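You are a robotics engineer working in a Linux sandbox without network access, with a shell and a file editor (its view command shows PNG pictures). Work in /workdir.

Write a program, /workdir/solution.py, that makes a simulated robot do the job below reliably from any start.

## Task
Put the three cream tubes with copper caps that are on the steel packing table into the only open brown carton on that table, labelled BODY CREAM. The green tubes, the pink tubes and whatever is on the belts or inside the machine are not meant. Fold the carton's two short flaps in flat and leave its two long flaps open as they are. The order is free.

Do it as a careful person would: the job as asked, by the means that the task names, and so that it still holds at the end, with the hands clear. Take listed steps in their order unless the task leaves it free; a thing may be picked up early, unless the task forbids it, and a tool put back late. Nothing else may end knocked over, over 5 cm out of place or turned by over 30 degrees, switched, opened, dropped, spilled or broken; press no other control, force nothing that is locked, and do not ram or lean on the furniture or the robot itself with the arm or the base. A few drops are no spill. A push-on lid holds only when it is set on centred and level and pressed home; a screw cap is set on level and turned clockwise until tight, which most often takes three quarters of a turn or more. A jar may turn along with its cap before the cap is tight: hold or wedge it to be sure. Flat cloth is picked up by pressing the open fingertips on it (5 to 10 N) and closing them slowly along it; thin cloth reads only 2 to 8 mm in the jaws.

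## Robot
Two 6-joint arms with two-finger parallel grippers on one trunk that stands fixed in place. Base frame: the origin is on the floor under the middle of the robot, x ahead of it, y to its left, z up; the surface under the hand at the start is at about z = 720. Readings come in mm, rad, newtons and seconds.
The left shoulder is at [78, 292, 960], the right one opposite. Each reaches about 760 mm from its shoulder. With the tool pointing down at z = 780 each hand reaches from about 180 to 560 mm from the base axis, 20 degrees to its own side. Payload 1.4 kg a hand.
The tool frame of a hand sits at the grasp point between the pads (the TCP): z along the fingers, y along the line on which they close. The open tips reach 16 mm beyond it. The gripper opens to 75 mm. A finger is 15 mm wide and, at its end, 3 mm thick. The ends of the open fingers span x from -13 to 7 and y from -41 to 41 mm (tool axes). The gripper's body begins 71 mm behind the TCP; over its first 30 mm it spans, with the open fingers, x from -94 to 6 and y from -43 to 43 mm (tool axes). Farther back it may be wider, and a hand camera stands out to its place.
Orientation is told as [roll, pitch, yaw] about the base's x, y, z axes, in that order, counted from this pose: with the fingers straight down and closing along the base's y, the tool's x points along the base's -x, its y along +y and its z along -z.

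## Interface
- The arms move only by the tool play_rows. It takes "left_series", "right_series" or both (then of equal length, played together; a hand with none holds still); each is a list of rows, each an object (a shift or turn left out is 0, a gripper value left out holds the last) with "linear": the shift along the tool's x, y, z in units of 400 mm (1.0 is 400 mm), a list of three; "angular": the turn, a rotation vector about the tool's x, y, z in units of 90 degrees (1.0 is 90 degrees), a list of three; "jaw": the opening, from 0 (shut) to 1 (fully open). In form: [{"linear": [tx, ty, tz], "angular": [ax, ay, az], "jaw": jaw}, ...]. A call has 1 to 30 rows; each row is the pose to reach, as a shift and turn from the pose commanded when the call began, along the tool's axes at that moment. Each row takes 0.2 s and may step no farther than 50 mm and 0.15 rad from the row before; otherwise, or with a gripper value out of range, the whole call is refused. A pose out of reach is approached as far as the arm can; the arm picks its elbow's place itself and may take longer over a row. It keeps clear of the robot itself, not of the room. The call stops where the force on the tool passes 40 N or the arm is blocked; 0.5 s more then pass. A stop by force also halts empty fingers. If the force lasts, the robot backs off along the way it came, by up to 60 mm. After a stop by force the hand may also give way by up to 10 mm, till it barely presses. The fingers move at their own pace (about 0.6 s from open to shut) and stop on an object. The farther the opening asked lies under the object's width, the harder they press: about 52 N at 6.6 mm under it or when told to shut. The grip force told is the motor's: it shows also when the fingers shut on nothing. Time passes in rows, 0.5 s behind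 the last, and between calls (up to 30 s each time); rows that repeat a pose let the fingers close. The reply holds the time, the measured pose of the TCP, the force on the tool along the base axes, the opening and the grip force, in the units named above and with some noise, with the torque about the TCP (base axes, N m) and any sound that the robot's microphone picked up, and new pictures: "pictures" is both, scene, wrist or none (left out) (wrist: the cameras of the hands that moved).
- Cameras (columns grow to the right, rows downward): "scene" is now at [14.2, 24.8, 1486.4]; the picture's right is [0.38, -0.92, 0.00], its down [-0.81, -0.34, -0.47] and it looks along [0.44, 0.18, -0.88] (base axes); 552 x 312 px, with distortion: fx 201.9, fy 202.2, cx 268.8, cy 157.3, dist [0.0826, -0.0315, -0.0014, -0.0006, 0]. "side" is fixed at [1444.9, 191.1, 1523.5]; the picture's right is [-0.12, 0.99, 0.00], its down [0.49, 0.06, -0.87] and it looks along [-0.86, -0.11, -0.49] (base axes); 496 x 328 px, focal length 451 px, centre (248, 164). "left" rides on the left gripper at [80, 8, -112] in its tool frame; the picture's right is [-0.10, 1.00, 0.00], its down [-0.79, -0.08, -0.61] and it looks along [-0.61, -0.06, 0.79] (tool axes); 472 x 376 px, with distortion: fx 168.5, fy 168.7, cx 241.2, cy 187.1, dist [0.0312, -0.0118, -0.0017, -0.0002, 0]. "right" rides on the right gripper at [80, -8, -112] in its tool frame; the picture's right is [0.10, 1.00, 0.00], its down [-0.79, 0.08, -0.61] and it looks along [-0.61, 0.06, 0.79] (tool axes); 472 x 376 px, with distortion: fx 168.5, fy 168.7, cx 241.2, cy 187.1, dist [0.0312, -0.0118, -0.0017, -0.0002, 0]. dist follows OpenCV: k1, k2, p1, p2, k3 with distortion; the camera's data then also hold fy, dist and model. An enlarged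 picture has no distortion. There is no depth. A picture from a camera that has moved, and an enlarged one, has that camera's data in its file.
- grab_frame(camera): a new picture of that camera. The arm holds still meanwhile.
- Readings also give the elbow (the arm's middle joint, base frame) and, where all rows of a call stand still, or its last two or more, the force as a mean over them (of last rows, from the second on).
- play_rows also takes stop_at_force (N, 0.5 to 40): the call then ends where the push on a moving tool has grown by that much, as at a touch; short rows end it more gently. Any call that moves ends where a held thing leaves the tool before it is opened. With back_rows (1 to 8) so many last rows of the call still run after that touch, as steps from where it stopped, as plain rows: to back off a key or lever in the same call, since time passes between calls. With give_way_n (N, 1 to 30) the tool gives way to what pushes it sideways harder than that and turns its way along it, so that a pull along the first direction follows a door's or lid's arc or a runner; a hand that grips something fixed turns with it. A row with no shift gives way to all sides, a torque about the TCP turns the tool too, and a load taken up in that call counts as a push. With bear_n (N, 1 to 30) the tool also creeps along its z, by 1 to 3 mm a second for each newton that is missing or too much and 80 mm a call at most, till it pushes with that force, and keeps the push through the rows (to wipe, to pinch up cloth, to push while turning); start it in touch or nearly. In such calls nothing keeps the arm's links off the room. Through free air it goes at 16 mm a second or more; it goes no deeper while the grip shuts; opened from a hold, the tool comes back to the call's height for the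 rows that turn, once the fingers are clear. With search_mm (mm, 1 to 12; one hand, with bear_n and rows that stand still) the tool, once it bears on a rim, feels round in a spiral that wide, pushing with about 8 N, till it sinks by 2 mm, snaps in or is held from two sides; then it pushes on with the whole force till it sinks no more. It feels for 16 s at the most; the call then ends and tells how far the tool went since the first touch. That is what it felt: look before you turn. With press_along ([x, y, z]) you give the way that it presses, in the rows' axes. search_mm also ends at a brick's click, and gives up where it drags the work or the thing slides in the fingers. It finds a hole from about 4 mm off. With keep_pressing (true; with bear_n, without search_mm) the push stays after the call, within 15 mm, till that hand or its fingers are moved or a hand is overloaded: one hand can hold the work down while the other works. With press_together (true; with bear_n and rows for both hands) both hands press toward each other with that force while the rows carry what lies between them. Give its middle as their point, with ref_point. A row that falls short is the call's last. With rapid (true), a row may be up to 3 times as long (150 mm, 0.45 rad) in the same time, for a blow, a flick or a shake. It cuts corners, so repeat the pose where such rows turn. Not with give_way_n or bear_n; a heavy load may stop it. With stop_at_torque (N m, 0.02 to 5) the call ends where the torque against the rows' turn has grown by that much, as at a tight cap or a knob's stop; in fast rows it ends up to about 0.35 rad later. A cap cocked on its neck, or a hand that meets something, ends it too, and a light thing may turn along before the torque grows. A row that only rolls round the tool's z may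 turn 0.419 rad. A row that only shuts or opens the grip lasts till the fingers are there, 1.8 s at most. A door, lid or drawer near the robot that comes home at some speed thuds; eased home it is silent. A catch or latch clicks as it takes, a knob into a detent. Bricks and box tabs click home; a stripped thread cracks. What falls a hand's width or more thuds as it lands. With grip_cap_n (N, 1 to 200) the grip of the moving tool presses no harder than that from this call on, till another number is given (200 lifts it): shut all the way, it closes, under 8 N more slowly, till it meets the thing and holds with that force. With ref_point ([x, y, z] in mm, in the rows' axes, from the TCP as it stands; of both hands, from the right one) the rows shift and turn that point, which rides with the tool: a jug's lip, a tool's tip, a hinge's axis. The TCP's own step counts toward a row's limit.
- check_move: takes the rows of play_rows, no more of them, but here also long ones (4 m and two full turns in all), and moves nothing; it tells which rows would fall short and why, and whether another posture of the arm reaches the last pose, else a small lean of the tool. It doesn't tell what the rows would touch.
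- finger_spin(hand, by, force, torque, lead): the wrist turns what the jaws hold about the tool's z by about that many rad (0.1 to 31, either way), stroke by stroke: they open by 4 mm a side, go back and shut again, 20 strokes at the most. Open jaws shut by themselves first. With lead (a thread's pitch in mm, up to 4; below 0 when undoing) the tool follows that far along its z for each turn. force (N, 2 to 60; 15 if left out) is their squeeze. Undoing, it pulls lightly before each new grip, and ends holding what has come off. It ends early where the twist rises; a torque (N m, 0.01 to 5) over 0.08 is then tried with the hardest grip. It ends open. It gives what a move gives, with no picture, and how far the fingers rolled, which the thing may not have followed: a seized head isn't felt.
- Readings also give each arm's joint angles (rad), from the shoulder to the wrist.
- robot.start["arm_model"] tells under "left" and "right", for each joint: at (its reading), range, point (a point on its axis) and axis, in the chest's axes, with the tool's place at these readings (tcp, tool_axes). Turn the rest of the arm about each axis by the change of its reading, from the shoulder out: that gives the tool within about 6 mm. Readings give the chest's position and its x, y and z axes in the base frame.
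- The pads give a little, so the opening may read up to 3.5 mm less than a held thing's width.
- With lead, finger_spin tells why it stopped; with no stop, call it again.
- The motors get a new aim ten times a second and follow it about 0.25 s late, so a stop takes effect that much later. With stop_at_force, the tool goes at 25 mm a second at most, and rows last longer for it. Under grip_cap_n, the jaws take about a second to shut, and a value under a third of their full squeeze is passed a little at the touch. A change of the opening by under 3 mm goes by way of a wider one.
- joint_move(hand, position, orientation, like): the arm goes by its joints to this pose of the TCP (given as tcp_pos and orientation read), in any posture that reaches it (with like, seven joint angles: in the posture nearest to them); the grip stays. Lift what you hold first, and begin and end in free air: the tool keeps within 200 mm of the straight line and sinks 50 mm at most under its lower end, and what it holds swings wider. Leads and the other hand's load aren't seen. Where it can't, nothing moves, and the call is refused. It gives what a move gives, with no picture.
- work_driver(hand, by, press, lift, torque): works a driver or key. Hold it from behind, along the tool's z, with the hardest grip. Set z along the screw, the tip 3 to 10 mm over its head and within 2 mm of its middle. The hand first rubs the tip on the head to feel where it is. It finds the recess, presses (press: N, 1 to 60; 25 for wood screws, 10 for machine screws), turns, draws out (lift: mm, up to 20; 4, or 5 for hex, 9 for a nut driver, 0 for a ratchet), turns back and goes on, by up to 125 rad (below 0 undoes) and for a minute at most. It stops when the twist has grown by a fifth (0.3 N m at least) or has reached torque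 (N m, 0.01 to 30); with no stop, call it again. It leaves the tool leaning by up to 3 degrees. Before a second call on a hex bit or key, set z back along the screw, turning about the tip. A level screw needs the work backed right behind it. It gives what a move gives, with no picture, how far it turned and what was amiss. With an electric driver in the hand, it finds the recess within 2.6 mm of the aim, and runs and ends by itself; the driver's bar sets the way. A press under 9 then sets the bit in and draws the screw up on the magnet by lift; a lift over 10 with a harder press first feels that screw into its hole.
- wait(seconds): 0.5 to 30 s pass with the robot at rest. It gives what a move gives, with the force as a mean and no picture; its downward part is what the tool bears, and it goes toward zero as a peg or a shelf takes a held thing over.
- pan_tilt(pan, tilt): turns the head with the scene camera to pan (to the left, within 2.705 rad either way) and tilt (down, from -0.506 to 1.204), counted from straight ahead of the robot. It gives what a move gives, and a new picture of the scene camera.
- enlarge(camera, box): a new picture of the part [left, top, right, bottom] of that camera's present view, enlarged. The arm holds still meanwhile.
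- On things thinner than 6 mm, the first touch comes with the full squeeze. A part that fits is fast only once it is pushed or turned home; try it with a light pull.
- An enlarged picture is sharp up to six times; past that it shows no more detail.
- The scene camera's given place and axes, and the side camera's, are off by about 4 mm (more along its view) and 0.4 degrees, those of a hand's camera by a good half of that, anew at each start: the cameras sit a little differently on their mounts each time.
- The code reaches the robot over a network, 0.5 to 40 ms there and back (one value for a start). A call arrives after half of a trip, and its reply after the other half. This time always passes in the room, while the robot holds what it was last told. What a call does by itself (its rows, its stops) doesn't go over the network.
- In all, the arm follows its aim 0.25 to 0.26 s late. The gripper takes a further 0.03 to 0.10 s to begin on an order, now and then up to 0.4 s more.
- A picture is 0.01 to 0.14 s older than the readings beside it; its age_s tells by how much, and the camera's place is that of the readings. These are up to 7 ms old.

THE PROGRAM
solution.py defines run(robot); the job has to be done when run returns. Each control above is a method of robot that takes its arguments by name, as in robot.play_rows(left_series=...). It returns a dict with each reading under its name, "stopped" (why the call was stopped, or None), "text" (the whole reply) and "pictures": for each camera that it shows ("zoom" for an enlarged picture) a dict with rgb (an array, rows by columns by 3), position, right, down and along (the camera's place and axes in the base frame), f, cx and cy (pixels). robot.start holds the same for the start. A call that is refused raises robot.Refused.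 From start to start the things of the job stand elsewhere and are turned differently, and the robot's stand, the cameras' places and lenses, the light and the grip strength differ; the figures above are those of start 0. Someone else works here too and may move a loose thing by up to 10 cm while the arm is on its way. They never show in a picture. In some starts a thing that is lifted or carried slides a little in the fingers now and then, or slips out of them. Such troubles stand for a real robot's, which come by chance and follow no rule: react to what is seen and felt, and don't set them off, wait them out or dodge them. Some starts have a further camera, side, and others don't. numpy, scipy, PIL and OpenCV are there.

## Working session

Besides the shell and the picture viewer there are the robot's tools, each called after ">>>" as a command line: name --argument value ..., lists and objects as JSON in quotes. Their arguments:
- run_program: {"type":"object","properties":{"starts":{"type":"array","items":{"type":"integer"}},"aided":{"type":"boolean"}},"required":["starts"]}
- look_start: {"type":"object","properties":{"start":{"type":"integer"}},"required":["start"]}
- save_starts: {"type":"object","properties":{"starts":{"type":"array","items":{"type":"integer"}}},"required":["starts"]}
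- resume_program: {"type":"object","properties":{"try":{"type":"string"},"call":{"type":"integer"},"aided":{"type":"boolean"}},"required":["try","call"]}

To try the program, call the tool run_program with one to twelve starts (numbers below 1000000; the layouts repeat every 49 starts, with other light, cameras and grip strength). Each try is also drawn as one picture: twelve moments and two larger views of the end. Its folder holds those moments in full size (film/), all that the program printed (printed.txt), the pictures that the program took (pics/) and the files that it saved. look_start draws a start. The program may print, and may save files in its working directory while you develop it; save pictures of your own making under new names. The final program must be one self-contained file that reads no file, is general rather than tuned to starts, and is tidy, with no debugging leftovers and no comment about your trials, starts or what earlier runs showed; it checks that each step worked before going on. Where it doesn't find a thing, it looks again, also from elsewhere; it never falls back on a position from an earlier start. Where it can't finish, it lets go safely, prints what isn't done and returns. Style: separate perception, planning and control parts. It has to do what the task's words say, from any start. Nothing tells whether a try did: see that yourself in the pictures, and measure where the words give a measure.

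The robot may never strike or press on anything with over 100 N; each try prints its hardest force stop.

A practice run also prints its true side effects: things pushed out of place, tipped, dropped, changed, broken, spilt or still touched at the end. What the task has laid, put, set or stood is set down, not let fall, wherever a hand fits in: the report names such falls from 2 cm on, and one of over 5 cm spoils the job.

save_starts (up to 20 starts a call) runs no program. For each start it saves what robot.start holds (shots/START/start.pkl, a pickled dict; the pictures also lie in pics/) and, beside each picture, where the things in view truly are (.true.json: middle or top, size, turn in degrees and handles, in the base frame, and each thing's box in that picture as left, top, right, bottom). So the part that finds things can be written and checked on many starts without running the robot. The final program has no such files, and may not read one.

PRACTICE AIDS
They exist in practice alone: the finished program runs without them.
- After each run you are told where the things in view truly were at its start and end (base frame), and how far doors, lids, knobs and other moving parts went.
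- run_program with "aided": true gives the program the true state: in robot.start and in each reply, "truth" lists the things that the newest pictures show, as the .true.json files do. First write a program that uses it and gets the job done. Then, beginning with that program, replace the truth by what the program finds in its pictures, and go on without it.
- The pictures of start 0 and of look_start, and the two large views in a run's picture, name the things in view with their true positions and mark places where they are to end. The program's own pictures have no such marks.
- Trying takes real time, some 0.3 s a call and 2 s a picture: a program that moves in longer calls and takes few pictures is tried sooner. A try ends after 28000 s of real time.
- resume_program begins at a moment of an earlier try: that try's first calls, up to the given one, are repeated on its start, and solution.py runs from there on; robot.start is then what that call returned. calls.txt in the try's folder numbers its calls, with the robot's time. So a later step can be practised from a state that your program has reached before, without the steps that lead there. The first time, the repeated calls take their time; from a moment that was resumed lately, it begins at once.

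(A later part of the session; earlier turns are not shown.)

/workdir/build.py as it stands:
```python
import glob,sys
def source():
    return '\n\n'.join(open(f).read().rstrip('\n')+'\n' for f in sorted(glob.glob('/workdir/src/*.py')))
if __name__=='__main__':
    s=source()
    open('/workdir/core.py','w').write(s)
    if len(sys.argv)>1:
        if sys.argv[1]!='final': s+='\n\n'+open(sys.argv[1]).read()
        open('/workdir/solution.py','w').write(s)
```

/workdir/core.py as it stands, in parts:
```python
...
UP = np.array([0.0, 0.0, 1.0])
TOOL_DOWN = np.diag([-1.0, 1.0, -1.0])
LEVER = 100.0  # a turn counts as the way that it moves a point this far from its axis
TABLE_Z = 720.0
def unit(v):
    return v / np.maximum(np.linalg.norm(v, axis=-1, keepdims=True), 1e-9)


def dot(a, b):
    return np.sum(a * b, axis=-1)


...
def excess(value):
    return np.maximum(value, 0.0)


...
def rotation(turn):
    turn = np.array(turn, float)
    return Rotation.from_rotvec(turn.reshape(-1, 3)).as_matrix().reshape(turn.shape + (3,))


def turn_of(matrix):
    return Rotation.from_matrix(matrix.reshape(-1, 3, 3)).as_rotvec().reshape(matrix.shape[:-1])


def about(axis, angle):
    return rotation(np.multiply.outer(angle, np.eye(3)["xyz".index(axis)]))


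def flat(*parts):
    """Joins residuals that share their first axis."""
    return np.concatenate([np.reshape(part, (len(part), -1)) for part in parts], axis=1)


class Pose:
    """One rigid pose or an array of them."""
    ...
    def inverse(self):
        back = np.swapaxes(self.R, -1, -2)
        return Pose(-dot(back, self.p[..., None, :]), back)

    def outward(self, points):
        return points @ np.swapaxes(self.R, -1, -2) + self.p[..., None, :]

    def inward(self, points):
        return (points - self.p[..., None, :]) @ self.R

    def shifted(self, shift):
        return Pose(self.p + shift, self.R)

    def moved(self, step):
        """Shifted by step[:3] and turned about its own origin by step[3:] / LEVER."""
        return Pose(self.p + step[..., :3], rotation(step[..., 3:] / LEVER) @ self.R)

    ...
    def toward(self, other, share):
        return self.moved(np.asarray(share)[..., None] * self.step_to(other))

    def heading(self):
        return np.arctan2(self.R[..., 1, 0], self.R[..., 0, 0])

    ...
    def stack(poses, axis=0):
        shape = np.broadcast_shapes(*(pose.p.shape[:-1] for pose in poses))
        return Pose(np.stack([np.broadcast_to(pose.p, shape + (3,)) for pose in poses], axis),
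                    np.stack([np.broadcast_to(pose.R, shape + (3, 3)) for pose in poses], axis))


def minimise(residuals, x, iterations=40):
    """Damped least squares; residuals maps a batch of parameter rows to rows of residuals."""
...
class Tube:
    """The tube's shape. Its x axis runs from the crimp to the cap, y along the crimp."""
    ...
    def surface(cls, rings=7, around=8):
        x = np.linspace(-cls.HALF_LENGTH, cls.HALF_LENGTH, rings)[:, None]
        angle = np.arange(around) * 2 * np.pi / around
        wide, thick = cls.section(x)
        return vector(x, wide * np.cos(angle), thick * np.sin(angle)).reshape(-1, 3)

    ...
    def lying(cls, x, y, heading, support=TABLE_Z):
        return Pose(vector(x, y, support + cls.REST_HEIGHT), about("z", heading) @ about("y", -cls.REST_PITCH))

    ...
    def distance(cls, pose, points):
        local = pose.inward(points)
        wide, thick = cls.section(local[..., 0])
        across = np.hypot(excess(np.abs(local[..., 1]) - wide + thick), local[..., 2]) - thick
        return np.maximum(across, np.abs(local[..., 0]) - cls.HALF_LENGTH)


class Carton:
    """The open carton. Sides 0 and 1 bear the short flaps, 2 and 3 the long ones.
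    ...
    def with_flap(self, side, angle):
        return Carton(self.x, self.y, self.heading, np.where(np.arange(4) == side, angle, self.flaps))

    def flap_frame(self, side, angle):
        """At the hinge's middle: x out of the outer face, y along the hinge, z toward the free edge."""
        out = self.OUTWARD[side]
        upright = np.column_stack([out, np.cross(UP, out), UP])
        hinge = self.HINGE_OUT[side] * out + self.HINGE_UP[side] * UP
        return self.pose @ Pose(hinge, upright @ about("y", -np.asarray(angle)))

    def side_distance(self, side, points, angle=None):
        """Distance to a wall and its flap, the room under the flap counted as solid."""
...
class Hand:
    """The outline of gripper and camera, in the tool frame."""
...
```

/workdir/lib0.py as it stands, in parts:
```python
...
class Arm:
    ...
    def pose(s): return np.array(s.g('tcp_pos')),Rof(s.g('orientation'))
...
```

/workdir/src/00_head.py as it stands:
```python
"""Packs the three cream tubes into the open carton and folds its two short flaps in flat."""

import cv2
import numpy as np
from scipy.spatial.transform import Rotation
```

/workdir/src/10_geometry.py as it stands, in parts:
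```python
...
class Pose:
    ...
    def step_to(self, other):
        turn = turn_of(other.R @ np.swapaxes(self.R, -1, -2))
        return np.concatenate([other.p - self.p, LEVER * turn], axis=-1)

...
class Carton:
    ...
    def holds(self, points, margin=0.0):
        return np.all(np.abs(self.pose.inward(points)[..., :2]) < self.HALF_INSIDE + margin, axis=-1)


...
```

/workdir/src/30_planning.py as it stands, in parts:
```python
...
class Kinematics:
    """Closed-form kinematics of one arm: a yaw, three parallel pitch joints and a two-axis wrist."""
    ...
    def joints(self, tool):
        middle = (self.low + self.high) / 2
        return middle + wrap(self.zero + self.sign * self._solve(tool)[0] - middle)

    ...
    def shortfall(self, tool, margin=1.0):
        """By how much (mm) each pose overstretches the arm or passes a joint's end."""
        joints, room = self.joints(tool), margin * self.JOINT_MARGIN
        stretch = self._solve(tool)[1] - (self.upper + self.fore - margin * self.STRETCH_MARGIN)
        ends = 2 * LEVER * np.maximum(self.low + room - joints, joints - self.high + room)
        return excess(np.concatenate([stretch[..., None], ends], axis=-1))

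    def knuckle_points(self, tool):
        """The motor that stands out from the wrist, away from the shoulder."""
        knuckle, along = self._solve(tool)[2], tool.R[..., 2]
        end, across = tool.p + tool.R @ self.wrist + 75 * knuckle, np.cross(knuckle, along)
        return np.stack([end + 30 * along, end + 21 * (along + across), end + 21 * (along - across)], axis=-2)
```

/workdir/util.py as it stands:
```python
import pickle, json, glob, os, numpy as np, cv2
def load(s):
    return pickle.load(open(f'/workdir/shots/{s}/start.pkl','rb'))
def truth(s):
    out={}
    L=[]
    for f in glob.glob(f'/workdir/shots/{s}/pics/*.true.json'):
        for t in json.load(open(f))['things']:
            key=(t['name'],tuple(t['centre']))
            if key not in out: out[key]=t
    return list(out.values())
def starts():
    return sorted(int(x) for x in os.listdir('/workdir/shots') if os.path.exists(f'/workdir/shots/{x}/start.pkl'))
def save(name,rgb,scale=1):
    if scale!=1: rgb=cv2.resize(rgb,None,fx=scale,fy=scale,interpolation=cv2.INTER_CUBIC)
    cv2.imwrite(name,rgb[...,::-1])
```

```bash
cd /workdir; python3 - <<'EOF'
s=open('src/30_planning.py').read()
s+='''

@dataclass
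class Scene:
    """What is known of the table: the carton, the tubes that are still out and those inside."""

    carton: Carton
    loose: list
    packed: list


@dataclass
class Grasp:
    """A way to take a tube: where along it, with the camera toward its cap or flipped, and how tilted."""

    flipped: bool
    place: float
    pitch: float
    tilt: float

    PAD = np.array([-3.0, 0.0, 6.0])  # where the tube's axis passes between the fingers
    OPENING, RELEASE = 60.0, 53.0

    def tool(self, tube):
        R = (about("z", tube.heading()) @ about("x", self.tilt) @ about("y", self.pitch)
             @ about("z", np.pi * self.flipped) @ np.diag([1.0, -1.0, -1.0]))
        return Pose(tube.p + np.multiply.outer(self.place, tube.R[:, 0]) - R @ self.PAD, R)


@dataclass
class Transfer:
    """A plan for one tube: the grasp, and the end of the carton that the cap will face."""

    cost: float
    grasp: Grasp
    cap_end: int
    lane: float


class Planner:
    """Plans for one arm. Poses are true ones; bias tells how far they lie from the arm's readings."""

    SAFE_Z = 915.0  # above flaps and everything else that stands on the table
    ENTRY_HEIGHT, HOVER_HEIGHT = 125.0, 195.0
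    BACK_OFF = (0.0, 38.0, 95.0)
    TUBE_SURFACE = Tube.surface()

    def __init__(self, kinematics, bias, scene):
        self.kinematics, self.bias, self.scene, self.carton = kinematics, bias, scene, scene.carton

    # ---- terms that all plans share

    def _reach(self, tool):
        return 3 * self.kinematics.shortfall(tool.moved(-self.bias))

    def _hand(self, tool, opening):
        return np.concatenate([tool.outward(Hand.outline(opening)), self.kinematics.knuckle_points(tool)], axis=-2)

    def _crowding(self, points, gap, sides=range(4)):
        return flat(*(excess(gap - self.carton.side_distance(side, points)) for side in sides))

    def _other_tubes(self, points, gap, tube=None):
        others = [other for other in self.scene.loose if tube is None or np.linalg.norm(other.p - tube.p) > 20]
        return flat(points[..., :0], *(excess(gap - Tube.distance(other, points)) for other in others))

    def reachable(self, tool):
        return self.kinematics.shortfall(tool.moved(-self.bias), margin=0.2).max() == 0

    # ---- travel

    def route(self, start, goal, opening, hold=None):
        """Poses from start to goal that keep above the things on the table."""
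        ends = Pose.stack([start, goal]).moved(-self.bias)
        first, last = self.kinematics.joints(ends)
        share = np.array([0.03, 0.25, 0.5, 0.75, 0.97])[:, None]
        guess = self.kinematics.tool(first + share * (last - first)).moved(self.bias)

        def outline(tool):
            hand = self._hand(tool, opening)
            return hand if hold is None else np.concatenate([hand, (tool @ hold).outward(self.TUBE_SURFACE)], -2)

        guess = guess.shifted(np.outer(excess(self.SAFE_Z - outline(guess)[..., 2].min(-1)), UP))

        def residuals(x):
            keys = guess.moved(x.reshape(len(x), -1, 6))
            chain = Pose.stack([start] + [keys[:, i] for i in range(len(guess))] + [goal], axis=1)
            between = chain[:, :-1].toward(chain[:, 1:], 0.5)
            return flat(self._reach(keys), self._reach(between), 0.05 * x,
                        0.4 * self._crowding(outline(keys), 22), 0.4 * self._crowding(outline(between), 18),
                        0.5 * excess(self.SAFE_Z - 45 - outline(keys[:, 1:-1])[..., 2].min(-1)))

        keys = guess.moved(minimise(residuals, np.zeros(6 * len(guess)), 15)[0].reshape(-1, 6))
        return [keys[i] for i in range(len(keys))] + [goal]

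    # ---- picking

    def _approach_guess(self, tool):
        """The grasp and the two poses before it, from which the camera looks at the tube."""
        back = unit(UP - tool.R[..., 2])
        return Pose.stack([tool.shifted(distance * back) for distance in self.BACK_OFF], axis=-2 + tool.p.ndim + 1)

    def _grasp_terms(self, tube, flipped, x):
        tool = Grasp(flipped, x[:, 0], x[:, 1] / LEVER, x[:, 2] / LEVER).tool(tube)
        approach = self._approach_guess(tool)[:, :2]
        hand = self._hand(approach, Grasp.OPENING)
        return tool, flat(self._reach(approach), self._crowding(hand, 14), self._other_tubes(hand, 4, tube),
                          0.5 * excess(TABLE_Z - hand[..., 2]), 0.08 * (x[:, 0] - 30), excess(x[:, 0] - 50),
                          excess(-15 - x[:, 0]), 0.05 * x[:, 1], 0.08 * x[:, 2], excess(np.abs(x[:, 2]) - 50))

    def approach(self, tube, grasp):
        """Tool poses for the far look, the near look and the grasp."""
        guess = self._approach_guess(grasp.tool(tube))

        def poses(x):
            return guess.moved(np.concatenate([np.zeros((len(x), 6)), x], axis=1).reshape(len(x), 3, 6))

        def residuals(x):
            keys = poses(x)[:, 1:]
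            hand = self._hand(keys, Grasp.OPENING)
            lifted = (keys @ (guess[0].inverse() @ tube)).outward(self.TUBE_SURFACE)
            return flat(self._reach(keys), self._crowding(hand, 18), 0.5 * self._crowding(lifted, 12),
                        x * np.repeat([0.6, 0.2, 0.15, 0.1], 3))

        keys = poses(minimise(residuals, np.zeros(12), 15)[0][None])[0]
        return keys[2], keys[1], keys[0]

    # ---- placing

    def _descent_guess(self, cap_end, lane, heights):
        rest = self.carton.pose @ Tube.lying(0.0, lane, np.pi * cap_end, Carton.BOARD)
        return rest.shifted(np.outer(heights, UP))

    def _descent_terms(self, guess, hold, x):
        """Terms for the tube's poses from its place on the carton's floor upward."""
        x = x.reshape(len(x), -1, 6)
        keys = guess.moved(x)
        chain = Pose.stack([keys[:, 0]] + [pose for i in range(1, len(guess)) for pose in (
            keys[:, i - 1].toward(keys[:, i], 1 / 3), keys[:, i - 1].toward(keys[:, i], 2 / 3), keys[:, i])], axis=1)
        tool = chain @ hold.inverse()
        hand, tube = self._hand(tool, Grasp.RELEASE), chain.outward(self.TUBE_SURFACE)
        gap = np.interp(tube[..., 2], [Carton.RIM_Z, Carton.RIM_Z + 40], [7, 16])
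        drop, sideways = x[:, 0, 2], x[:, 0, :3] @ self.carton.pose.R[:, 1]
        return flat(self._reach(tool), 0.8 * self._crowding(hand, 9), 0.6 * self._crowding(tube, gap),
                    excess(Carton.FLOOR_Z - tube[:, 0, :, 2]), excess(Carton.FLOOR_Z - hand[:, 0, :, 2]),
                    0.25 * drop, 0.6 * excess(drop - 10), 0.5 * x[:, 1:, 2], 0.09 * sideways,
                    0.03 * x[:, :, 3:], 0.04 * np.diff(x, axis=1))

    def transfer(self, tube, flipped, cap_end, lane, seed=None):
        """Chooses the grasp together with the way into the carton that it leaves."""
        guess = self._descent_guess(cap_end, lane, [0.0, self.ENTRY_HEIGHT])

        def residuals(x):
            tool, terms = self._grasp_terms(tube, flipped, x[:, :3])
            hold = Pose.stack([tool.inverse() @ tube], axis=1)
            return flat(terms, self._descent_terms(guess, hold, x[:, 3:]))

        first = [5.0 if flipped else 35.0, 0, 0] if seed is None else [seed.place, LEVER * seed.pitch, LEVER * seed.tilt]
        x, cost = minimise(residuals, np.r_[first, np.zeros(12)])
        return Transfer(cost, Grasp(flipped, x[0], x[1] / LEVER, x[2] / LEVER), cap_end, lane)

    def descent(self, hold, cap_end, lane):
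        """Cost and tool poses for a held tube: above the flaps, just above the rim, and set down."""
        guess = self._descent_guess(cap_end, lane, [0.0, self.ENTRY_HEIGHT, self.HOVER_HEIGHT])
        x, cost = minimise(lambda x: self._descent_terms(guess, hold, x), np.zeros(18), 60)
        tool = guess.moved(x.reshape(3, 6)) @ hold.inverse()
        return cost, tool[2], tool[1], tool[0]

    # ---- flaps

    FINGER_EDGES = np.array([[0, 0.2, -1], [0, -0.2, -1], [-0.95, 0.2, -1], [-0.95, -0.2, -1]])
    FINGERTIP = np.array([[x, y, 16.0] for x in (-4, 8) for y in (-3, 3)])
    OVERLAP, RUN_UP = 17.0, np.radians(20)

    def flap_contact(self, side, way, angle, R, offset):
        """The tool pose in which the shut fingers push a flap that stands at this angle.

        way is +1 to fold it in and -1 to open it. The fingertip lies on the flap's face where it can; else
        the finger's flank lies on the free edge, with the tip standing off the face by the angle returned."""
        frame = self.carton.flap_frame(side, angle)
        face, hinge, edge = way * frame.R[..., 0], frame.R[..., 1], frame.R[..., 2]
        flanks = self.FINGER_EDGES @ np.swapaxes(R, -1, -2)
        stand_off = excess(np.arctan2(-dot(flanks, face[..., None, :]), dot(flanks, edge[..., None, :])).max(-1))
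        sine, cosine = np.sin(stand_off)[..., None], np.cos(stand_off)[..., None]
        touch = (frame.p + np.asarray(offset)[..., None] * hinge + (Carton.FLAP - self.OVERLAP * cosine) * edge
                 + (Carton.BOARD / 2 + self.OVERLAP * sine) * face)
        normal = cosine * face + sine * edge
        corners = (self.FINGERTIP - Hand.TIP) @ np.swapaxes(R, -1, -2)
        middle = touch - dot(corners, normal[..., None, :]).min(-1)[..., None] * normal
        return Pose(middle - R @ Hand.TIP, R), stand_off

    def swing(self, side, target):
        """The cheapest way found to push a flap to the target angle, as a Swing."""
        now = self.carton.flaps[side]
        way = 1 if target > now else -1
        angles = np.linspace(now - way * self.RUN_UP, target, int(abs(target - now) / np.radians(25)) + 3)
        frames = self.carton.flap_frame(side, angles)
        others = [other for other in range(4) if other != side]
        to_flap = frames.p[0] - self.kinematics.base
        azimuth, lean = np.arctan2(to_flap[1], to_flap[0]), np.interp(np.hypot(*to_flap[:2]), [380, 640], [0.1, 0.7])

        def swing_of(guess, x):
            R = rotation(x[:, 1:].reshape(len(x), -1, 3) / LEVER) @ guess
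            return R, *self.flap_contact(side, way, angles, R, x[:, :1])

        def residuals(guess, x):
            _, tool, stand_off = swing_of(guess, x)
            poses = Pose.stack([Swing.withdrawn(tool[:, 0]), *(tool[:, i] for i in range(len(angles))),
                                Swing.withdrawn(tool[:, -1])], axis=1)
            hand = self._hand(poses, 0.0)
            far = np.linalg.norm(hand - poses.p[..., None, :], axis=-1) > 35
            on_flap = np.abs(frames.inward(hand[:, 1:-1]) - [0, 0, Carton.FLAP / 2])
            plate = np.linalg.norm(excess(on_flap - [0, Carton.HALF_FLAP[side], Carton.FLAP / 2]), axis=-1)
            wall = self.carton.side_distance(side, hand, np.pi)
            turns = x[:, 1:].reshape(len(x), -1, 3)
            return flat(self._reach(poses), 0.6 * self._crowding(hand, 16, others), self._other_tubes(hand, 15),
                        0.6 * excess(12 - plate) * far[:, 1:-1], 0.6 * excess(12 - wall), 3 * stand_off,
                        40 * excess(stand_off - np.radians(50)), 0.05 * x[:, 0], excess(np.abs(x[:, 0]) - 38),
                        0.1 * np.diff(turns, axis=1), 0.01 * turns, 5 * tool.R[:, -1, :2, 2])

        best = None
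        for roll in (-1.4, 0.0, 1.4):
            guess = about("z", azimuth) @ about("y", -lean) @ about("z", roll) @ TOOL_DOWN
            x, cost = minimise(lambda x: residuals(guess, x), np.zeros(1 + 3 * len(angles)))
            if best is None or cost < best.cost:
                best = Swing(cost, side, way, angles, swing_of(guess, x[None])[0][0], x[0])
        return best

    def swing_pose(self, swing, angle):
        """The tool pose of a planned swing at any flap angle."""
        index = np.interp(swing.way * angle, swing.way * swing.angles, np.arange(len(swing.angles)))
        low = min(int(index), len(swing.angles) - 2)
        turn = turn_of(swing.orientations[low + 1] @ swing.orientations[low].T)
        R = rotation((index - low) * turn) @ swing.orientations[low]
        return self.flap_contact(swing.side, swing.way, angle, R, swing.offset)[0]


@dataclass
class Swing:
    """A plan to push one flap: the hand's orientation at some of its angles and the place along its edge."""

    cost: float
    side: int
    way: int
    angles: np.ndarray
    orientations: np.ndarray
    offset: float

    @staticmethod
    def withdrawn(tool):
        return tool.shifted(-42 * tool.R[..., 2])
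'''
s=s.replace("axis=-2 + tool.p.ndim + 1","axis=tool.p.ndim - 1")
open('src/30_planning.py','w').write(s)
h=open('src/00_head.py').read().replace("import cv2","from dataclasses import dataclass\n\nimport cv2")
open('src/00_head.py','w').write(h)
EOF
python3 build.py
cat > t5.py <<'EOF'
from core import *
import util,sys,time
def layout(s):
    d=util.load(s); T=util.truth(s)
    c=[t for t in T if 'cardboard' in t['name']][0]; carton=Carton(*c['centre'][:2],np.radians(c['yaw']))
    tubes=[Tube.lying(t[0],t[1]-6,-np.pi/2) for t in sorted([t['centre'] for t in T if t['name']=='body cream tube'],key=lambda c:(c[1]>0,-c[0]))]
    K={side:Kinematics(d['arm_model'][side],np.array(d['chest position'])) for side in('left','right')}
    return carton,tubes,K
def sw(P,side,target):
    w=P.swing(side,target)
    tool,so=P.flap_contact(side,w.way,w.angles,w.orientations,w.offset); hp=P._hand(tool,0)
    return w.cost,f"c={w.cost:.0f} off={w.offset:.0f} so={np.degrees(so).max():.0f} tilt={np.degrees(np.arccos(-tool.R[[0,-1],2,2])).round()} clr={[round(P.carton.side_distance(k,hp).min()) for k in range(4) if k!=side]} short={P.kinematics.shortfall(tool).max():.0f}"
if __name__=='__main__':
  for s in util.starts():
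    carton,tubes,K=layout(s); t0=time.time()
    for side in(0,1):
        best=min(sw(Planner(K[a],np.zeros(6),Scene(carton.with_flap(1-side,np.pi/2) if side else carton,[],[])),side,np.pi/2)+(a,) for a in K)
        if best[0]>22: print(s,side,best[2],best[1])
  print(time.time()-t0)
EOF
time python3 t5.py
```

```text
0 1 left c=1201 off=24 so=93 tilt=[42. 31.] clr=[42, 83, 15] short=1
6 0 left c=1421 off=42 so=96 tilt=[49. 32.] clr=[31, 8, 101] short=1
8 1 right c=27 off=-33 so=50 tilt=[55. 18.] clr=[45, 16, 95] short=0
10 1 left c=133 off=28 so=64 tilt=[41. 14.] clr=[48, 85, 25] short=0
15 0 left c=38 off=28 so=52 tilt=[54. 11.] clr=[85, 13, 90] short=0
17 1 right c=31 off=-31 so=50 tilt=[69. 27.] clr=[46, 18, 87] short=0
19 0 right c=79 off=-33 so=51 tilt=[81. 28.] clr=[49, 71, 16] short=0
20 0 right c=257 off=-38 so=68 tilt=[67. 25.] clr=[49, 95, 16] short=0
23 0 left c=338 off=38 so=74 tilt=[46. 23.] clr=[46, 21, 95] short=0
34 0 left c=36 off=28 so=51 tilt=[54. 12.] clr=[80, 16, 89] short=0
38 0 right c=33 off=-29 so=41 tilt=[69. 16.] clr=[75, 91, 16] short=0
39 1 right c=23 off=-31 so=50 tilt=[46. 21.] clr=[48, 15, 93] short=0
40 1 left c=925 off=39 so=87 tilt=[48. 26.] clr=[43, 96, 12] short=1
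43 1 right c=55 off=-34 so=49 tilt=[71. 24.] clr=[41, 16, 95] short=0
45 1 left c=629 off=32 so=82 tilt=[38. 27.] clr=[38, 52, 20] short=1
48 0 left c=1192 off=41 so=93 tilt=[48. 27.] clr=[30, 11, 97] short=1
2.733189105987549
real	1m57.878s
user	1m53.095s
sys	0m4.604s
```

```bash
cd /workdir; python3 - <<'EOF'
s=open('src/30_planning.py').read()
i=s.index("    # ---- flaps")
s=s[:i]+'''    # ---- flaps

    FINGER_EDGES = np.array([[0, 0.2, -1], [0, -0.2, -1], [-0.95, 0.2, -1], [-0.95, -0.2, -1]])
    FINGERTIP = np.array([[x, y, 16.0] for x in (-4, 8) for y in (-3, 3)])

    def flap_contact(self, side, way, angle, R, offset):
        """The tool pose in which the shut fingers push a flap that stands at this angle.

        way is +1 to fold it in and -1 to open it. The fingertip lies on the flap's face where it can; else
        the finger's flank lies across the free edge. Also returns the angle by which the tip then stands
        off the face, and the direction that leads out of the contact."""
        frame = self.carton.flap_frame(side, angle)
        face, hinge, edge = way * frame.R[..., 0], frame.R[..., 1], frame.R[..., 2]
        flanks = self.FINGER_EDGES @ np.swapaxes(R, -1, -2)
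        stand_off = excess(np.arctan2(-dot(flanks, face[..., None, :]), dot(flanks, edge[..., None, :])).max(-1))
        sine, cosine = np.sin(stand_off)[..., None], np.cos(stand_off)[..., None]
        overlap = 16 + 12 * sine ** 2
        touch = (frame.p + np.asarray(offset)[..., None] * hinge + (Carton.FLAP - overlap * cosine) * edge
                 + (Carton.BOARD / 2 + overlap * sine) * face)
        normal = cosine * face + sine * edge
        corners = (self.FINGERTIP - Hand.TIP) @ np.swapaxes(R, -1, -2)
        middle = touch - dot(corners, normal[..., None, :]).min(-1)[..., None] * normal
        return Pose(middle - R @ Hand.TIP, R), stand_off, normal

    @staticmethod
    def _lead_in(contact, normal):
        """The poses before a first contact: fingers drawn back, then beside the flap."""
        beside = contact.shifted(14 * normal)
        return beside.shifted(-40 * contact.R[..., 2]), beside

    def swing(self, side, target):
        """The cheapest way found to push a flap to the target angle."""
        now = self.carton.flaps[side]
        way = 1 if target > now else -1
        angles = np.linspace(now, target, int(abs(target - now) / np.radians(25)) + 2)
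        frames = self.carton.flap_frame(side, angles)
        others = [other for other in range(4) if other != side]
        to_edge = frames.p[0] + Carton.FLAP * frames.R[0, :, 2] - self.kinematics.base
        azimuth, lean = np.arctan2(to_edge[1], to_edge[0]), np.interp(np.hypot(*to_edge[:2]), [400, 660], [0.1, 0.7])

        def orientations(guess, x):
            return rotation(x[:, 1:].reshape(len(x), -1, 3) / LEVER) @ guess

        def residuals(guess, x):
            tool, stand_off, normal = self.flap_contact(side, way, angles, orientations(guess, x), x[:, :1])
            poses = Pose.stack([*self._lead_in(tool[:, 0], normal[:, 0]), *(tool[:, i] for i in range(len(angles))),
                                tool[:, -1].shifted(30 * normal[:, -1])], axis=1)
            hand = self._hand(poses, 0.0)
            far = np.linalg.norm(hand - poses.p[..., None, :], axis=-1) > 40
            on_flap = np.abs(frames.inward(hand[:, 2:-1]) - [0, 0, Carton.FLAP / 2])
            plate = np.linalg.norm(excess(on_flap - [0, Carton.HALF_FLAP[side], Carton.FLAP / 2]), axis=-1)
            wall = self.carton.side_distance(side, hand, np.pi)
            turns = x[:, 1:].reshape(len(x), -1, 3)
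            return flat(0.6 * self._reach(poses), 0.6 * self._crowding(hand, 18, others), self._other_tubes(hand, 15),
                        0.6 * excess(12 - plate) * far[:, 2:-1], 0.6 * excess(12 - wall), 3 * stand_off,
                        15 * excess(stand_off - np.radians(45)), 0.05 * x[:, 0], excess(np.abs(x[:, 0]) - 38),
                        0.1 * np.diff(turns, axis=1), 0.01 * turns, 5 * tool.R[:, -1, :2, 2])

        best = None
        for roll in (-1.4, 0.0, 1.4):
            guess = about("z", azimuth) @ about("y", -lean) @ about("z", roll) @ TOOL_DOWN
            x, cost = minimise(lambda x: residuals(guess, x), np.zeros(1 + 3 * len(angles)))
            if best is None or cost < best.cost:
                best = Swing(cost, side, way, angles, orientations(guess, x[None])[0], x[0])
        return best

    def swing_contact(self, swing, angle):
        """The tool pose of a planned swing at any flap angle, and the direction out of the contact."""
        index = np.interp(swing.way * angle, swing.way * swing.angles, np.arange(len(swing.angles)))
        low = min(int(index), len(swing.angles) - 2)
        turn = turn_of(swing.orientations[low + 1] @ swing.orientations[low].T)
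        R = rotation((index - low) * turn) @ swing.orientations[low]
        tool, _, normal = self.flap_contact(swing.side, swing.way, angle, R, swing.offset)
        return tool, normal

    def swing_lead_in(self, swing):
        return self._lead_in(*self.swing_contact(swing, self.carton.flaps[swing.side]))
'''
s=s.replace('''class Planner:''','''@dataclass
class Swing:
    """A plan to push one flap: the hand's orientation at some of its angles, and the place along its edge."""

    cost: float
    side: int
    way: int
    angles: np.ndarray
    orientations: np.ndarray
    offset: float


class Planner:''')
open('src/30_planning.py','w').write(s)
EOF
python3 build.py; sed -i 's/tool,so=P.flap/tool,so,_=P.flap/; s/for s in util.starts():/for s in [0,6,8,10,15,19,20,23,24,40,45,48]:/' t5.py; time python3 t5.py
```

```text
0 1 left c=99 off=19 so=75 tilt=[43. 30.] clr=[43, 78, 26] short=0
6 0 left c=132 off=27 so=79 tilt=[48. 33.] clr=[52, 17, 58] short=0
19 0 right c=48 off=-38 so=51 tilt=[73. 34.] clr=[70, 95, 17] short=0
20 0 right c=38 off=-28 so=57 tilt=[56. 19.] clr=[72, 88, 16] short=0
23 0 left c=27 off=19 so=55 tilt=[42. 17.] clr=[69, 21, 79] short=0
40 1 right c=76 off=-30 so=70 tilt=[43. 23.] clr=[40, 20, 59] short=0
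45 1 left c=58 off=27 so=65 tilt=[39. 22.] clr=[46, 85, 15] short=0
48 0 left c=111 off=29 so=75 tilt=[46. 33.] clr=[55, 17, 56] short=0
2.0473623275756836
real	0m29.552s
user	0m28.397s
sys	0m1.123s
```

```bash
cd /workdir; cat > src/40_control.py <<'EOF'
# ======================================================================================
# Control: the arms
# ======================================================================================

class Setback(Exception):
    """A step did not go as planned; the job looks at the table again and goes on from what it sees."""


class Arm:
    """Moves one arm along true poses, given the bias of its readings that the hand camera has found."""

    FAST, SLOW, TURN_PER_ROW, MAX_ROWS = 32.0, 12.0, 0.12, 30
    GRIP_FORCE, TOUCH_FORCE = 25.0, 10.0

    def __init__(self, robot, side):
        self.robot, self.side, self.reply = robot, side, robot.start
        self.kinematics = Kinematics(robot.start["arm_model"][side], np.array(robot.start["chest position"]))
        self.bias = np.zeros(6)
        self.command = self.reading()
        outward = 1.0 if side == "left" else -1.0
        self.parking = Pose([200.0, 520.0 * outward, 1020.0], about("z", 0.9 * outward) @ TOOL_DOWN)

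    def reading(self):
        angles = self.reply[self.side + "_orientation"]
        return Pose(self.reply[self.side + "_tcp_pos"], Rotation.from_euler("xyz", angles).as_matrix() @ TOOL_DOWN)

    def where(self):
        return self.reading().moved(self.bias)

    def lag(self):
        """How far the command lies ahead of the soft arm."""
        return self.reading().step_to(self.command)

    def opening(self):
        return self.reply[self.side + "_opening"]

    def planner(self, scene):
        return Planner(self.kinematics, self.bias, scene)

    def _play(self, commands, opening=None, **options):
        for first in range(0, len(commands), self.MAX_ROWS):
            batch, rows = commands[first:first + self.MAX_ROWS], []
            for command in batch:
                step = self.command.inverse() @ command
                rows.append({"linear": (step.p / 400).tolist(), "angular": (turn_of(step.R) / (np.pi / 2)).tolist()})
                if opening is not None:
                    rows[-1]["jaw"] = opening / Hand.FULL_OPENING
            self.reply = self.robot.play_rows(**{self.side + "_series": rows}, **options)
            fell_short = "out of reach" in self.reply["text"]
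            self.command = self.reading() if self.reply["stopped"] or fell_short else batch[-1]
            if self.reply["stopped"]:
                raise Setback(f"the {self.side} arm stopped: {self.reply['stopped']}")
            if fell_short and np.linalg.norm(self.command.p - commands[-1].p) > 15:
                raise Setback(f"the {self.side} arm could not reach a pose")

    def move(self, poses, speed=FAST, lag=0.0, opening=None):
        """Goes through the poses in straight lines, the command running ahead by lag."""
        commands = [self.command]
        for pose in poses:
            start, goal = commands[-1], pose.moved(lag - self.bias)
            step = start.step_to(goal)
            rows = max(np.linalg.norm(step[:3]) / speed, np.linalg.norm(step[3:]) / LEVER / self.TURN_PER_ROW)
            commands += [start.toward(goal, share) for share in np.linspace(0, 1, int(rows) + 2)[1:]]
        self._play(commands[1:], opening)

    def travel(self, scene, goal, opening=None, hold=None):
        width = max(self.opening(), opening or 0.0)
        self.move(self.planner(scene).route(self.where(), goal, width, hold), opening=opening)

    def set_jaws(self, opening, force=GRIP_FORCE):
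        self._play([self.command], opening, grip_cap_n=force)

    def parked(self):
        return np.linalg.norm(self.reading().p - self.parking.p) < 25

    def park(self, scene):
        """Goes out of the head camera's view; the closing joint move renews the known command."""
        if self.parked():
            return
        self.travel(scene, self.parking.moved(self.bias))
        angles = Rotation.from_matrix(self.parking.R @ TOOL_DOWN).as_euler("xyz")
        self.reply = self.robot.joint_move(hand=self.side, position=self.parking.p.tolist(), orientation=angles.tolist(),
                                           like=list(self.reply[self.side + "_joint angles"]))
        self.command = self.parking
EOF
python3 - <<'EOF'
s=open('/workdir/src/30_planning.py').read()
s=s.replace('''        return flat(*(excess(gap - self.carton.side_distance(side, points)) for side in sides))''','''        sides = sides if self.carton else ()
        return flat(points[..., :0], *(excess(gap - self.carton.side_distance(side, points)) for side in sides))''')
open('/workdir/src/30_planning.py','w').write(s)
EOF
cat > dev_aided.py <<'EOF'
import pickle,time
LOG=[]; MOVES=[]
def things(r,name): return [t for t in r['truth'] if name in t['name']]
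def true_scene(r,old=None):
    c=things(r,'cardboard')
    carton=old.carton if old else None
    if c:
        c=c[0]; carton=Carton(*c['centre'][:2],np.radians(c['yaw']),carton.flaps if carton else (Carton.OPEN,)*4)
        for f in things(r,'flap'):
            k=np.argmax(Carton.OUTWARD@carton.pose.inward(np.array([f['pivot']]))[0]); carton.flaps[k]=np.radians(f['now'])
    loose=[];packed=[]
    for t in things(r,'body cream'):
        P=np.array(t['centre']); caps=[np.array(k['centre']) for k in things(r,'tube cap') if abs(np.linalg.norm(np.array(k['centre'])-P)-79.5)<2]
        d=unit(caps[0]-P) if caps else np.array([0,-0.99,0.125])
        T=Pose(P+6*d,about('z',np.arctan2(d[1],d[0]))@about('y',-np.arcsin(d[2])))
        (packed if carton.holds(P[None])[0] else loose).append(T)
    return Scene(carton,loose,packed)
_play=Arm._play
def play(self,commands,opening=None,**o):
    before=self.command
    try: _play(self,commands,opening,**o)
    finally:
        MOVES.append((self.side,[(c.p,c.R) for c in [before]+commands],{k:v for k,v in self.reply.items() if k not in('pictures','truth')}))
        extra=[l for l in self.reply['text'].split('\n') if 'heard' in l or 'reach' in l]
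        print(f"   {self.side} t={self.reply['clock']} p={self.reading().p} lag={self.lag().round(1)} F={self.reply[self.side+'_wrist_force']} o={self.opening()} {self.reply['stopped'] or ''} {extra or ''}")
Arm._play=play
def rec(tag,r,arm=None,**kw):
    LOG.append(dict(tag=tag,pic=list(r['pictures'].values())[0],truth=r['truth'],side=arm.side if arm else None,tool=(arm.reading().p,arm.reading().R) if arm else None,opening=arm.opening() if arm else None,**kw))
    return r
def run(robot):
    try: go(robot)
    finally: pickle.dump((LOG,MOVES),open('log.pkl','wb'))
def go(robot):
    arms=[Arm(robot,s) for s in('left','right')]
    scene=Scene(None,[],[])
    for a in arms: a.park(scene)
    rec('head',robot.pan_tilt(pan=0.05,tilt=1.0))
    def survey():
        nonlocal scene
        for a in arms: a.park(scene)
        r=rec('survey',robot.enlarge(camera='scene',box=[130,75,420,238])); scene=true_scene(r,scene)
        c=LOG[0]['pic']; d=scene.carton.pose.p+[0,0,100]-c['position']; u=c['cx']+c['f']*d@c['right']/(d@c['along']); v=c['cy']+c['f']*d@c['down']/(d@c['along'])
        rec('carton',robot.enlarge(camera='scene',box=[int(u-78),int(v-44),int(u+78),int(v+44)]))
        print('SCENE',scene.carton.pose.p,np.degrees(scene.carton.heading),np.degrees(scene.carton.flaps),[t.p.round() for t in scene.loose],[t.p.round() for t in scene.packed])
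    def look(tag,arm,**kw):
        r=rec(tag,robot.grab_frame(camera=arm.side),arm,**kw); S=true_scene(r,scene)
        print('  look',tag,S.carton.pose.p,np.degrees(S.carton.flaps),[(S.carton.pose.inward(t.p[None])[0].round(),np.degrees(np.arcsin(t.R[2,0])).round()) for t in S.loose+S.packed if np.linalg.norm(t.p-arm.where().p)<130]); return S
    def swing(side,target):
        cost,arm,w=min(((w.cost,a,w) for a in arms for w in [a.planner(scene).swing(side,target)]),key=lambda x:x[0])
        print('SWING',side,arm.side,cost)
        P=arm.planner(scene); back,beside=P.swing_lead_in(w)
        arm.set_jaws(0,10); arm.travel(scene,back); look('flap',arm)
        arm.move([beside],Arm.SLOW); look('flap',arm)
        A=np.linspace(w.angles[0],target-w.way*np.radians(6),int(abs(target-w.angles[0])/0.14)+2)
        arm.move([P.swing_contact(w,a)[0] for a in A[:5]],Arm.SLOW); look('flap',arm)
        arm.move([P.swing_contact(w,a)[0] for a in A[5:]],Arm.SLOW); S=look('flap',arm)
        t,n=P.swing_contact(w,target); 
        arm.move([t],Arm.SLOW,lag=arm.lag()); look('flap',arm)
        arm.move([t.shifted(30*n)],Arm.SLOW); S=look('flap',arm); scene.carton=S.carton
    def best(scene,tube,lanes):
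        out=[]
        for a in arms:
            if np.linalg.norm((tube.p-a.kinematics.base)[:2])>720: continue
            for f in(False,True):
                for e in(0,1):
                    for l in lanes: out.append((a.planner(scene).transfer(tube,f,e,l),a))
        return min(out,key=lambda x:x[0].cost)
    lanes=[-35,35]
    for n in range(6):
        survey()
        if not scene.loose: break
        tube=min(scene.loose,key=lambda t:t.p[1]*2+t.p[0]*.1)
        T,arm=best(scene,tube,lanes or [0]); print('PLAN',arm.side,T)
        if T.cost>60:
            opts=[(best(Scene(scene.carton.with_flap(s,np.radians(-80)),scene.loose,[]),tube,lanes or [0])[0].cost,s) for s in(0,1) if scene.carton.flaps[s]>-1.2]
            print('OPTS',opts)
            if opts and min(opts)[0]<0.7*T.cost:
                swing(min(opts)[1],np.radians(-80)); continue
        far,near,grip=arm.planner(scene).approach(tube,T.grasp)
        arm.travel(scene,far,Grasp.OPENING); S=look('far',arm)
        if min(np.linalg.norm(t.p-tube.p) for t in S.loose)>8: print('MOVED'); continue
        arm.move([near],Arm.SLOW); look('near',arm)
        arm.move([grip],Arm.SLOW,lag=arm.lag()); arm.set_jaws(0); hold=arm.where().inverse()@tube; H=(hold.p,hold.R)
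        arm.move([near,far],20); look('held',arm,hold=H)
        scene.loose=[t for t in scene.loose if t is not tube]
        cost,hover,entry,rest=arm.planner(scene).descent(hold,T.cap_end,T.lane); print('DESCENT',cost)
        arm.travel(scene,hover,hold=hold); look('hover',arm,hold=H)
        arm.move([entry],Arm.SLOW); look('entry',arm,hold=H); lag=arm.lag()
        arm.move([entry.toward(rest,0.6)],Arm.SLOW,lag=lag)
        for k in(0.7,0.8,0.9,1.0):
            arm.move([entry.toward(rest,k)],Arm.SLOW,lag=lag)
            if arm.lag()[2]<lag[2]-8: break
        look('rest',arm,hold=H)
        arm.set_jaws(arm.opening()+11); look('released',arm,hold=H)
        arm.move([entry.toward(rest,k-0.1),entry,hover],Arm.SLOW); look('after',arm)
        if T.lane in lanes: lanes.remove(T.lane)
    for side in(0,1):
        swing(side,np.pi/2); survey()
EOF
python3 build.py dev_aided.py
```

```text
(no output)
```

>>> run_program --starts '[0]' --aided true

```text
start 0: the program crashed; ended at 61 s after 31 calls; force stops 0; side effects: none; picture: runs/009_start0/film.png
truly, at the start (base frame, mm): body cream tube middle [430.0, 354.0, 730.0], turned 0.0 degrees; cardboard carton middle [506.0, 96.0, 777.0], turned 175.0 degrees; body cream tube middle [370.0, -207.0, 730.0], turned 0.0 degrees; body cream tube middle [510.0, -206.0, 730.0], turned 0.0 degrees; left carton flap middle [618.0, 87.0, 859.0], turned to -35.0 degrees (shut 90.0, open 0.0); right carton flap middle [394.0, 105.0, 859.0], turned to -35.0 degrees (shut 90.0, open 0.0); front carton flap middle [513.0, 184.0, 862.0], turned to -35.0 degrees (shut 90.0, open 0.0); back carton flap middle [499.0, 7.0, 862.0], turned to -35.0 degrees (shut 90.0, open 0.0); tube cap middle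 [430.0, 275.0, 740.0], turned 0.0 degrees; tube cap middle [370.0, -286.0, 740.0], turned 0.0 degrees; tube cap middle [510.0, -285.0, 740.0], turned 0.0 degrees
truly, at the end (base frame, mm): body cream tube middle [430.0, 354.0, 730.0], turned 0.0 degrees; cardboard carton middle [506.0, 96.0, 777.0], turned 175.0 degrees; body cream tube middle [361.0, -208.0, 730.0], turned 2.0 degrees; body cream tube middle [510.0, -206.0, 730.0], turned 0.0 degrees; left carton flap middle [618.0, 87.0, 859.0], turned to -35.0 degrees (shut 90.0, open 0.0); right carton flap middle [379.0, 106.0, 837.0], turned to -80.9 degrees (shut 90.0, open 0.0); tube cap middle [363.0, -287.0, 740.0], turned 2.0 degrees; tube cap middle [510.0, -285.0, 740.0], turned 0.0 degrees; rubber stamp middle [470.0, -580.0, 759.0], turned -85.0 degrees; back carton flap middle [498.0, 8.0, 862.0], turned to -35.0 degrees (shut 90.0, open 0.0); carton belt button middle [630.0, -495.0, 791.0], slid to -0.0 (shut 0.0, open 4.0); lot card middle [335.0, -610.0, 721.0], turned -90.0 degrees; tube cap middle [338.0, 677.0, 740.0], turned 178.0 degrees; tray belt button middle [630.0, -555.0, 791.0], slid to -0.0 (shut 0.0, open 4.0); foot balm tube middle [340.0, 756.0, 730.0], turned 178.0 degrees; belt speed switch middle [711.0, -525.0, 800.0], turned to -40.0 degrees (shut -40.0, open 40.0)
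truly, parts that move: left carton flap turns from 90 (shut) to 0 (open) degrees: -35 at the start, -35 to -35 on the way, -35 at the end; right carton flap turns from 90 (shut) to 0 (open) degrees: -35 at the start, -80.9 to -35 on the way, -80.9 at the end; front carton flap turns from 90 (shut) to 0 (open) degrees: -35 at the start, -35 to -35 on the way, -35 at the end; back carton flap turns from 90 (shut) to 0 (open) degrees: -35 at the start, -35 to -35 on the way, -35 at the end; carton belt button slides from 0 (shut) to 4 (open) mm: -0 at the start, -0 to -0 on the way, -0 at the end; tray belt button slides from 0 (shut) to 4 (open) mm: -0 at the start, -0 to -0 on the way, -0 at the end; belt speed switch turns from -40 (shut) to 40 (open) degrees: -40 at the start, -40 to -40 on the way, -40 at the end
=37.4 p=[362.6 106.9 858.8] lag=[-0.5 -0.6  2.9 -0.  -1.5  0.2] F=[3.0, -2.1, 0.2] o=0.0  
  look flap [506.  96. 720.] [-80.9 -35.  -35.  -35. ] []
   left t=38.5 p=[365.1 106.9 881.8] lag=[ 3.  -0.7  6.4 -0.5 -1.3 -0.3] F=[-0.7, 0.8, -0.7] o=0.0  
  look flap [506.  96. 720.] [-80.9 -35.  -35.  -35. ] []
   left t=44.6 p=[ 199.8  520.1 1017.8] lag=[ 0.2 -0.1  2.2 -0.  -0.4  0.7] F=[0.7, 0.9, 0.3] o=0.0  
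SCENE [506.  96. 720.] 175.0 [-80.9 -35.  -35.  -35. ] [array([430., 348., 731.]), array([ 370., -213.,  731.]), array([ 510., -212.,  731.])] []
PLAN right Transfer(cost=np.float64(20.141986722363317), grasp=Grasp(flipped=False, place=np.float64(50.80390012178382), pitch=np.float64(0.386197851661304), tilt=np.float64(-0.10471737171665502)), cap_end=0, lane=-35)
   right t=54.5 p=[ 377.8 -289.5  838.2] lag=[-2.6  2.9 -3.6  0.7  0.7  0.7] F=[0.0, 0.4, 1.4] o=59.9  
  look far [506.  96. 720.] [-80.9 -35.  -35.  -35. ] []
   right t=56.0 p=[ 374.5 -278.7  782.5] lag=[-2.2  3.  -3.7  1.   1.4 -0. ] F=[0.6, -1.4, 2.1] o=59.9  
  look near [506.  96. 720.] [-80.9 -35.  -35.  -35. ] [(array([109., 320.,  11.]), np.float64(7.0))]
   right t=57.4 p=[ 371.9 -268.5  741. ] lag=[-3.6  3.1 -3.2  1.1  1.4 -0.3] F=[0.3, -0.4, 2.2] o=59.9  
   right t=58.9 p=[ 371.1 -268.5  740.4] lag=[-2.8  3.1 -2.6  1.   1.4  0.3] F=[2.9, -0.8, 1.2] o=39.1  
   right t=61.0 p=[ 371.4 -285.4  829.4] lag=[0. 0. 0. 0. 0. 0.] F=[-5.3, 1.4, -0.4] o=9.6 stopped in row 6 (right hand): the held thing left the tool; the commanded pose is now the measured one 
Traceback (most recent call last):
  File "solution.py", line 670, in run
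    try: go(robot)
         ~~^^^^^^^
  File "solution.py", line 723, in go
    arm.move([near,far],20); look('held',arm,hold=H)
    ~~~~~~~~^^^^^^^^^^^^^^^
  File "solution.py", line 617, in move
    self._play(commands[1:], opening)
    ~~~~~~~~~~^^^^^^^^^^^^^^^^^^^^^^^
  File "solution.py", line 660, in play
    try: _play(self,commands,opening,**o)
         ~~~~~^^^^^^^^^^^^^^^^^^^^^^^^^^^
  File "solution.py", line 605, in _play
    raise Setback(f"the {self.side} arm stopped: {self.reply['stopped']}")
<run_path>.Setback: the right arm stopped: stopped in row 6 (right hand): the held thing left the tool; the commanded pose is now the measured one
```

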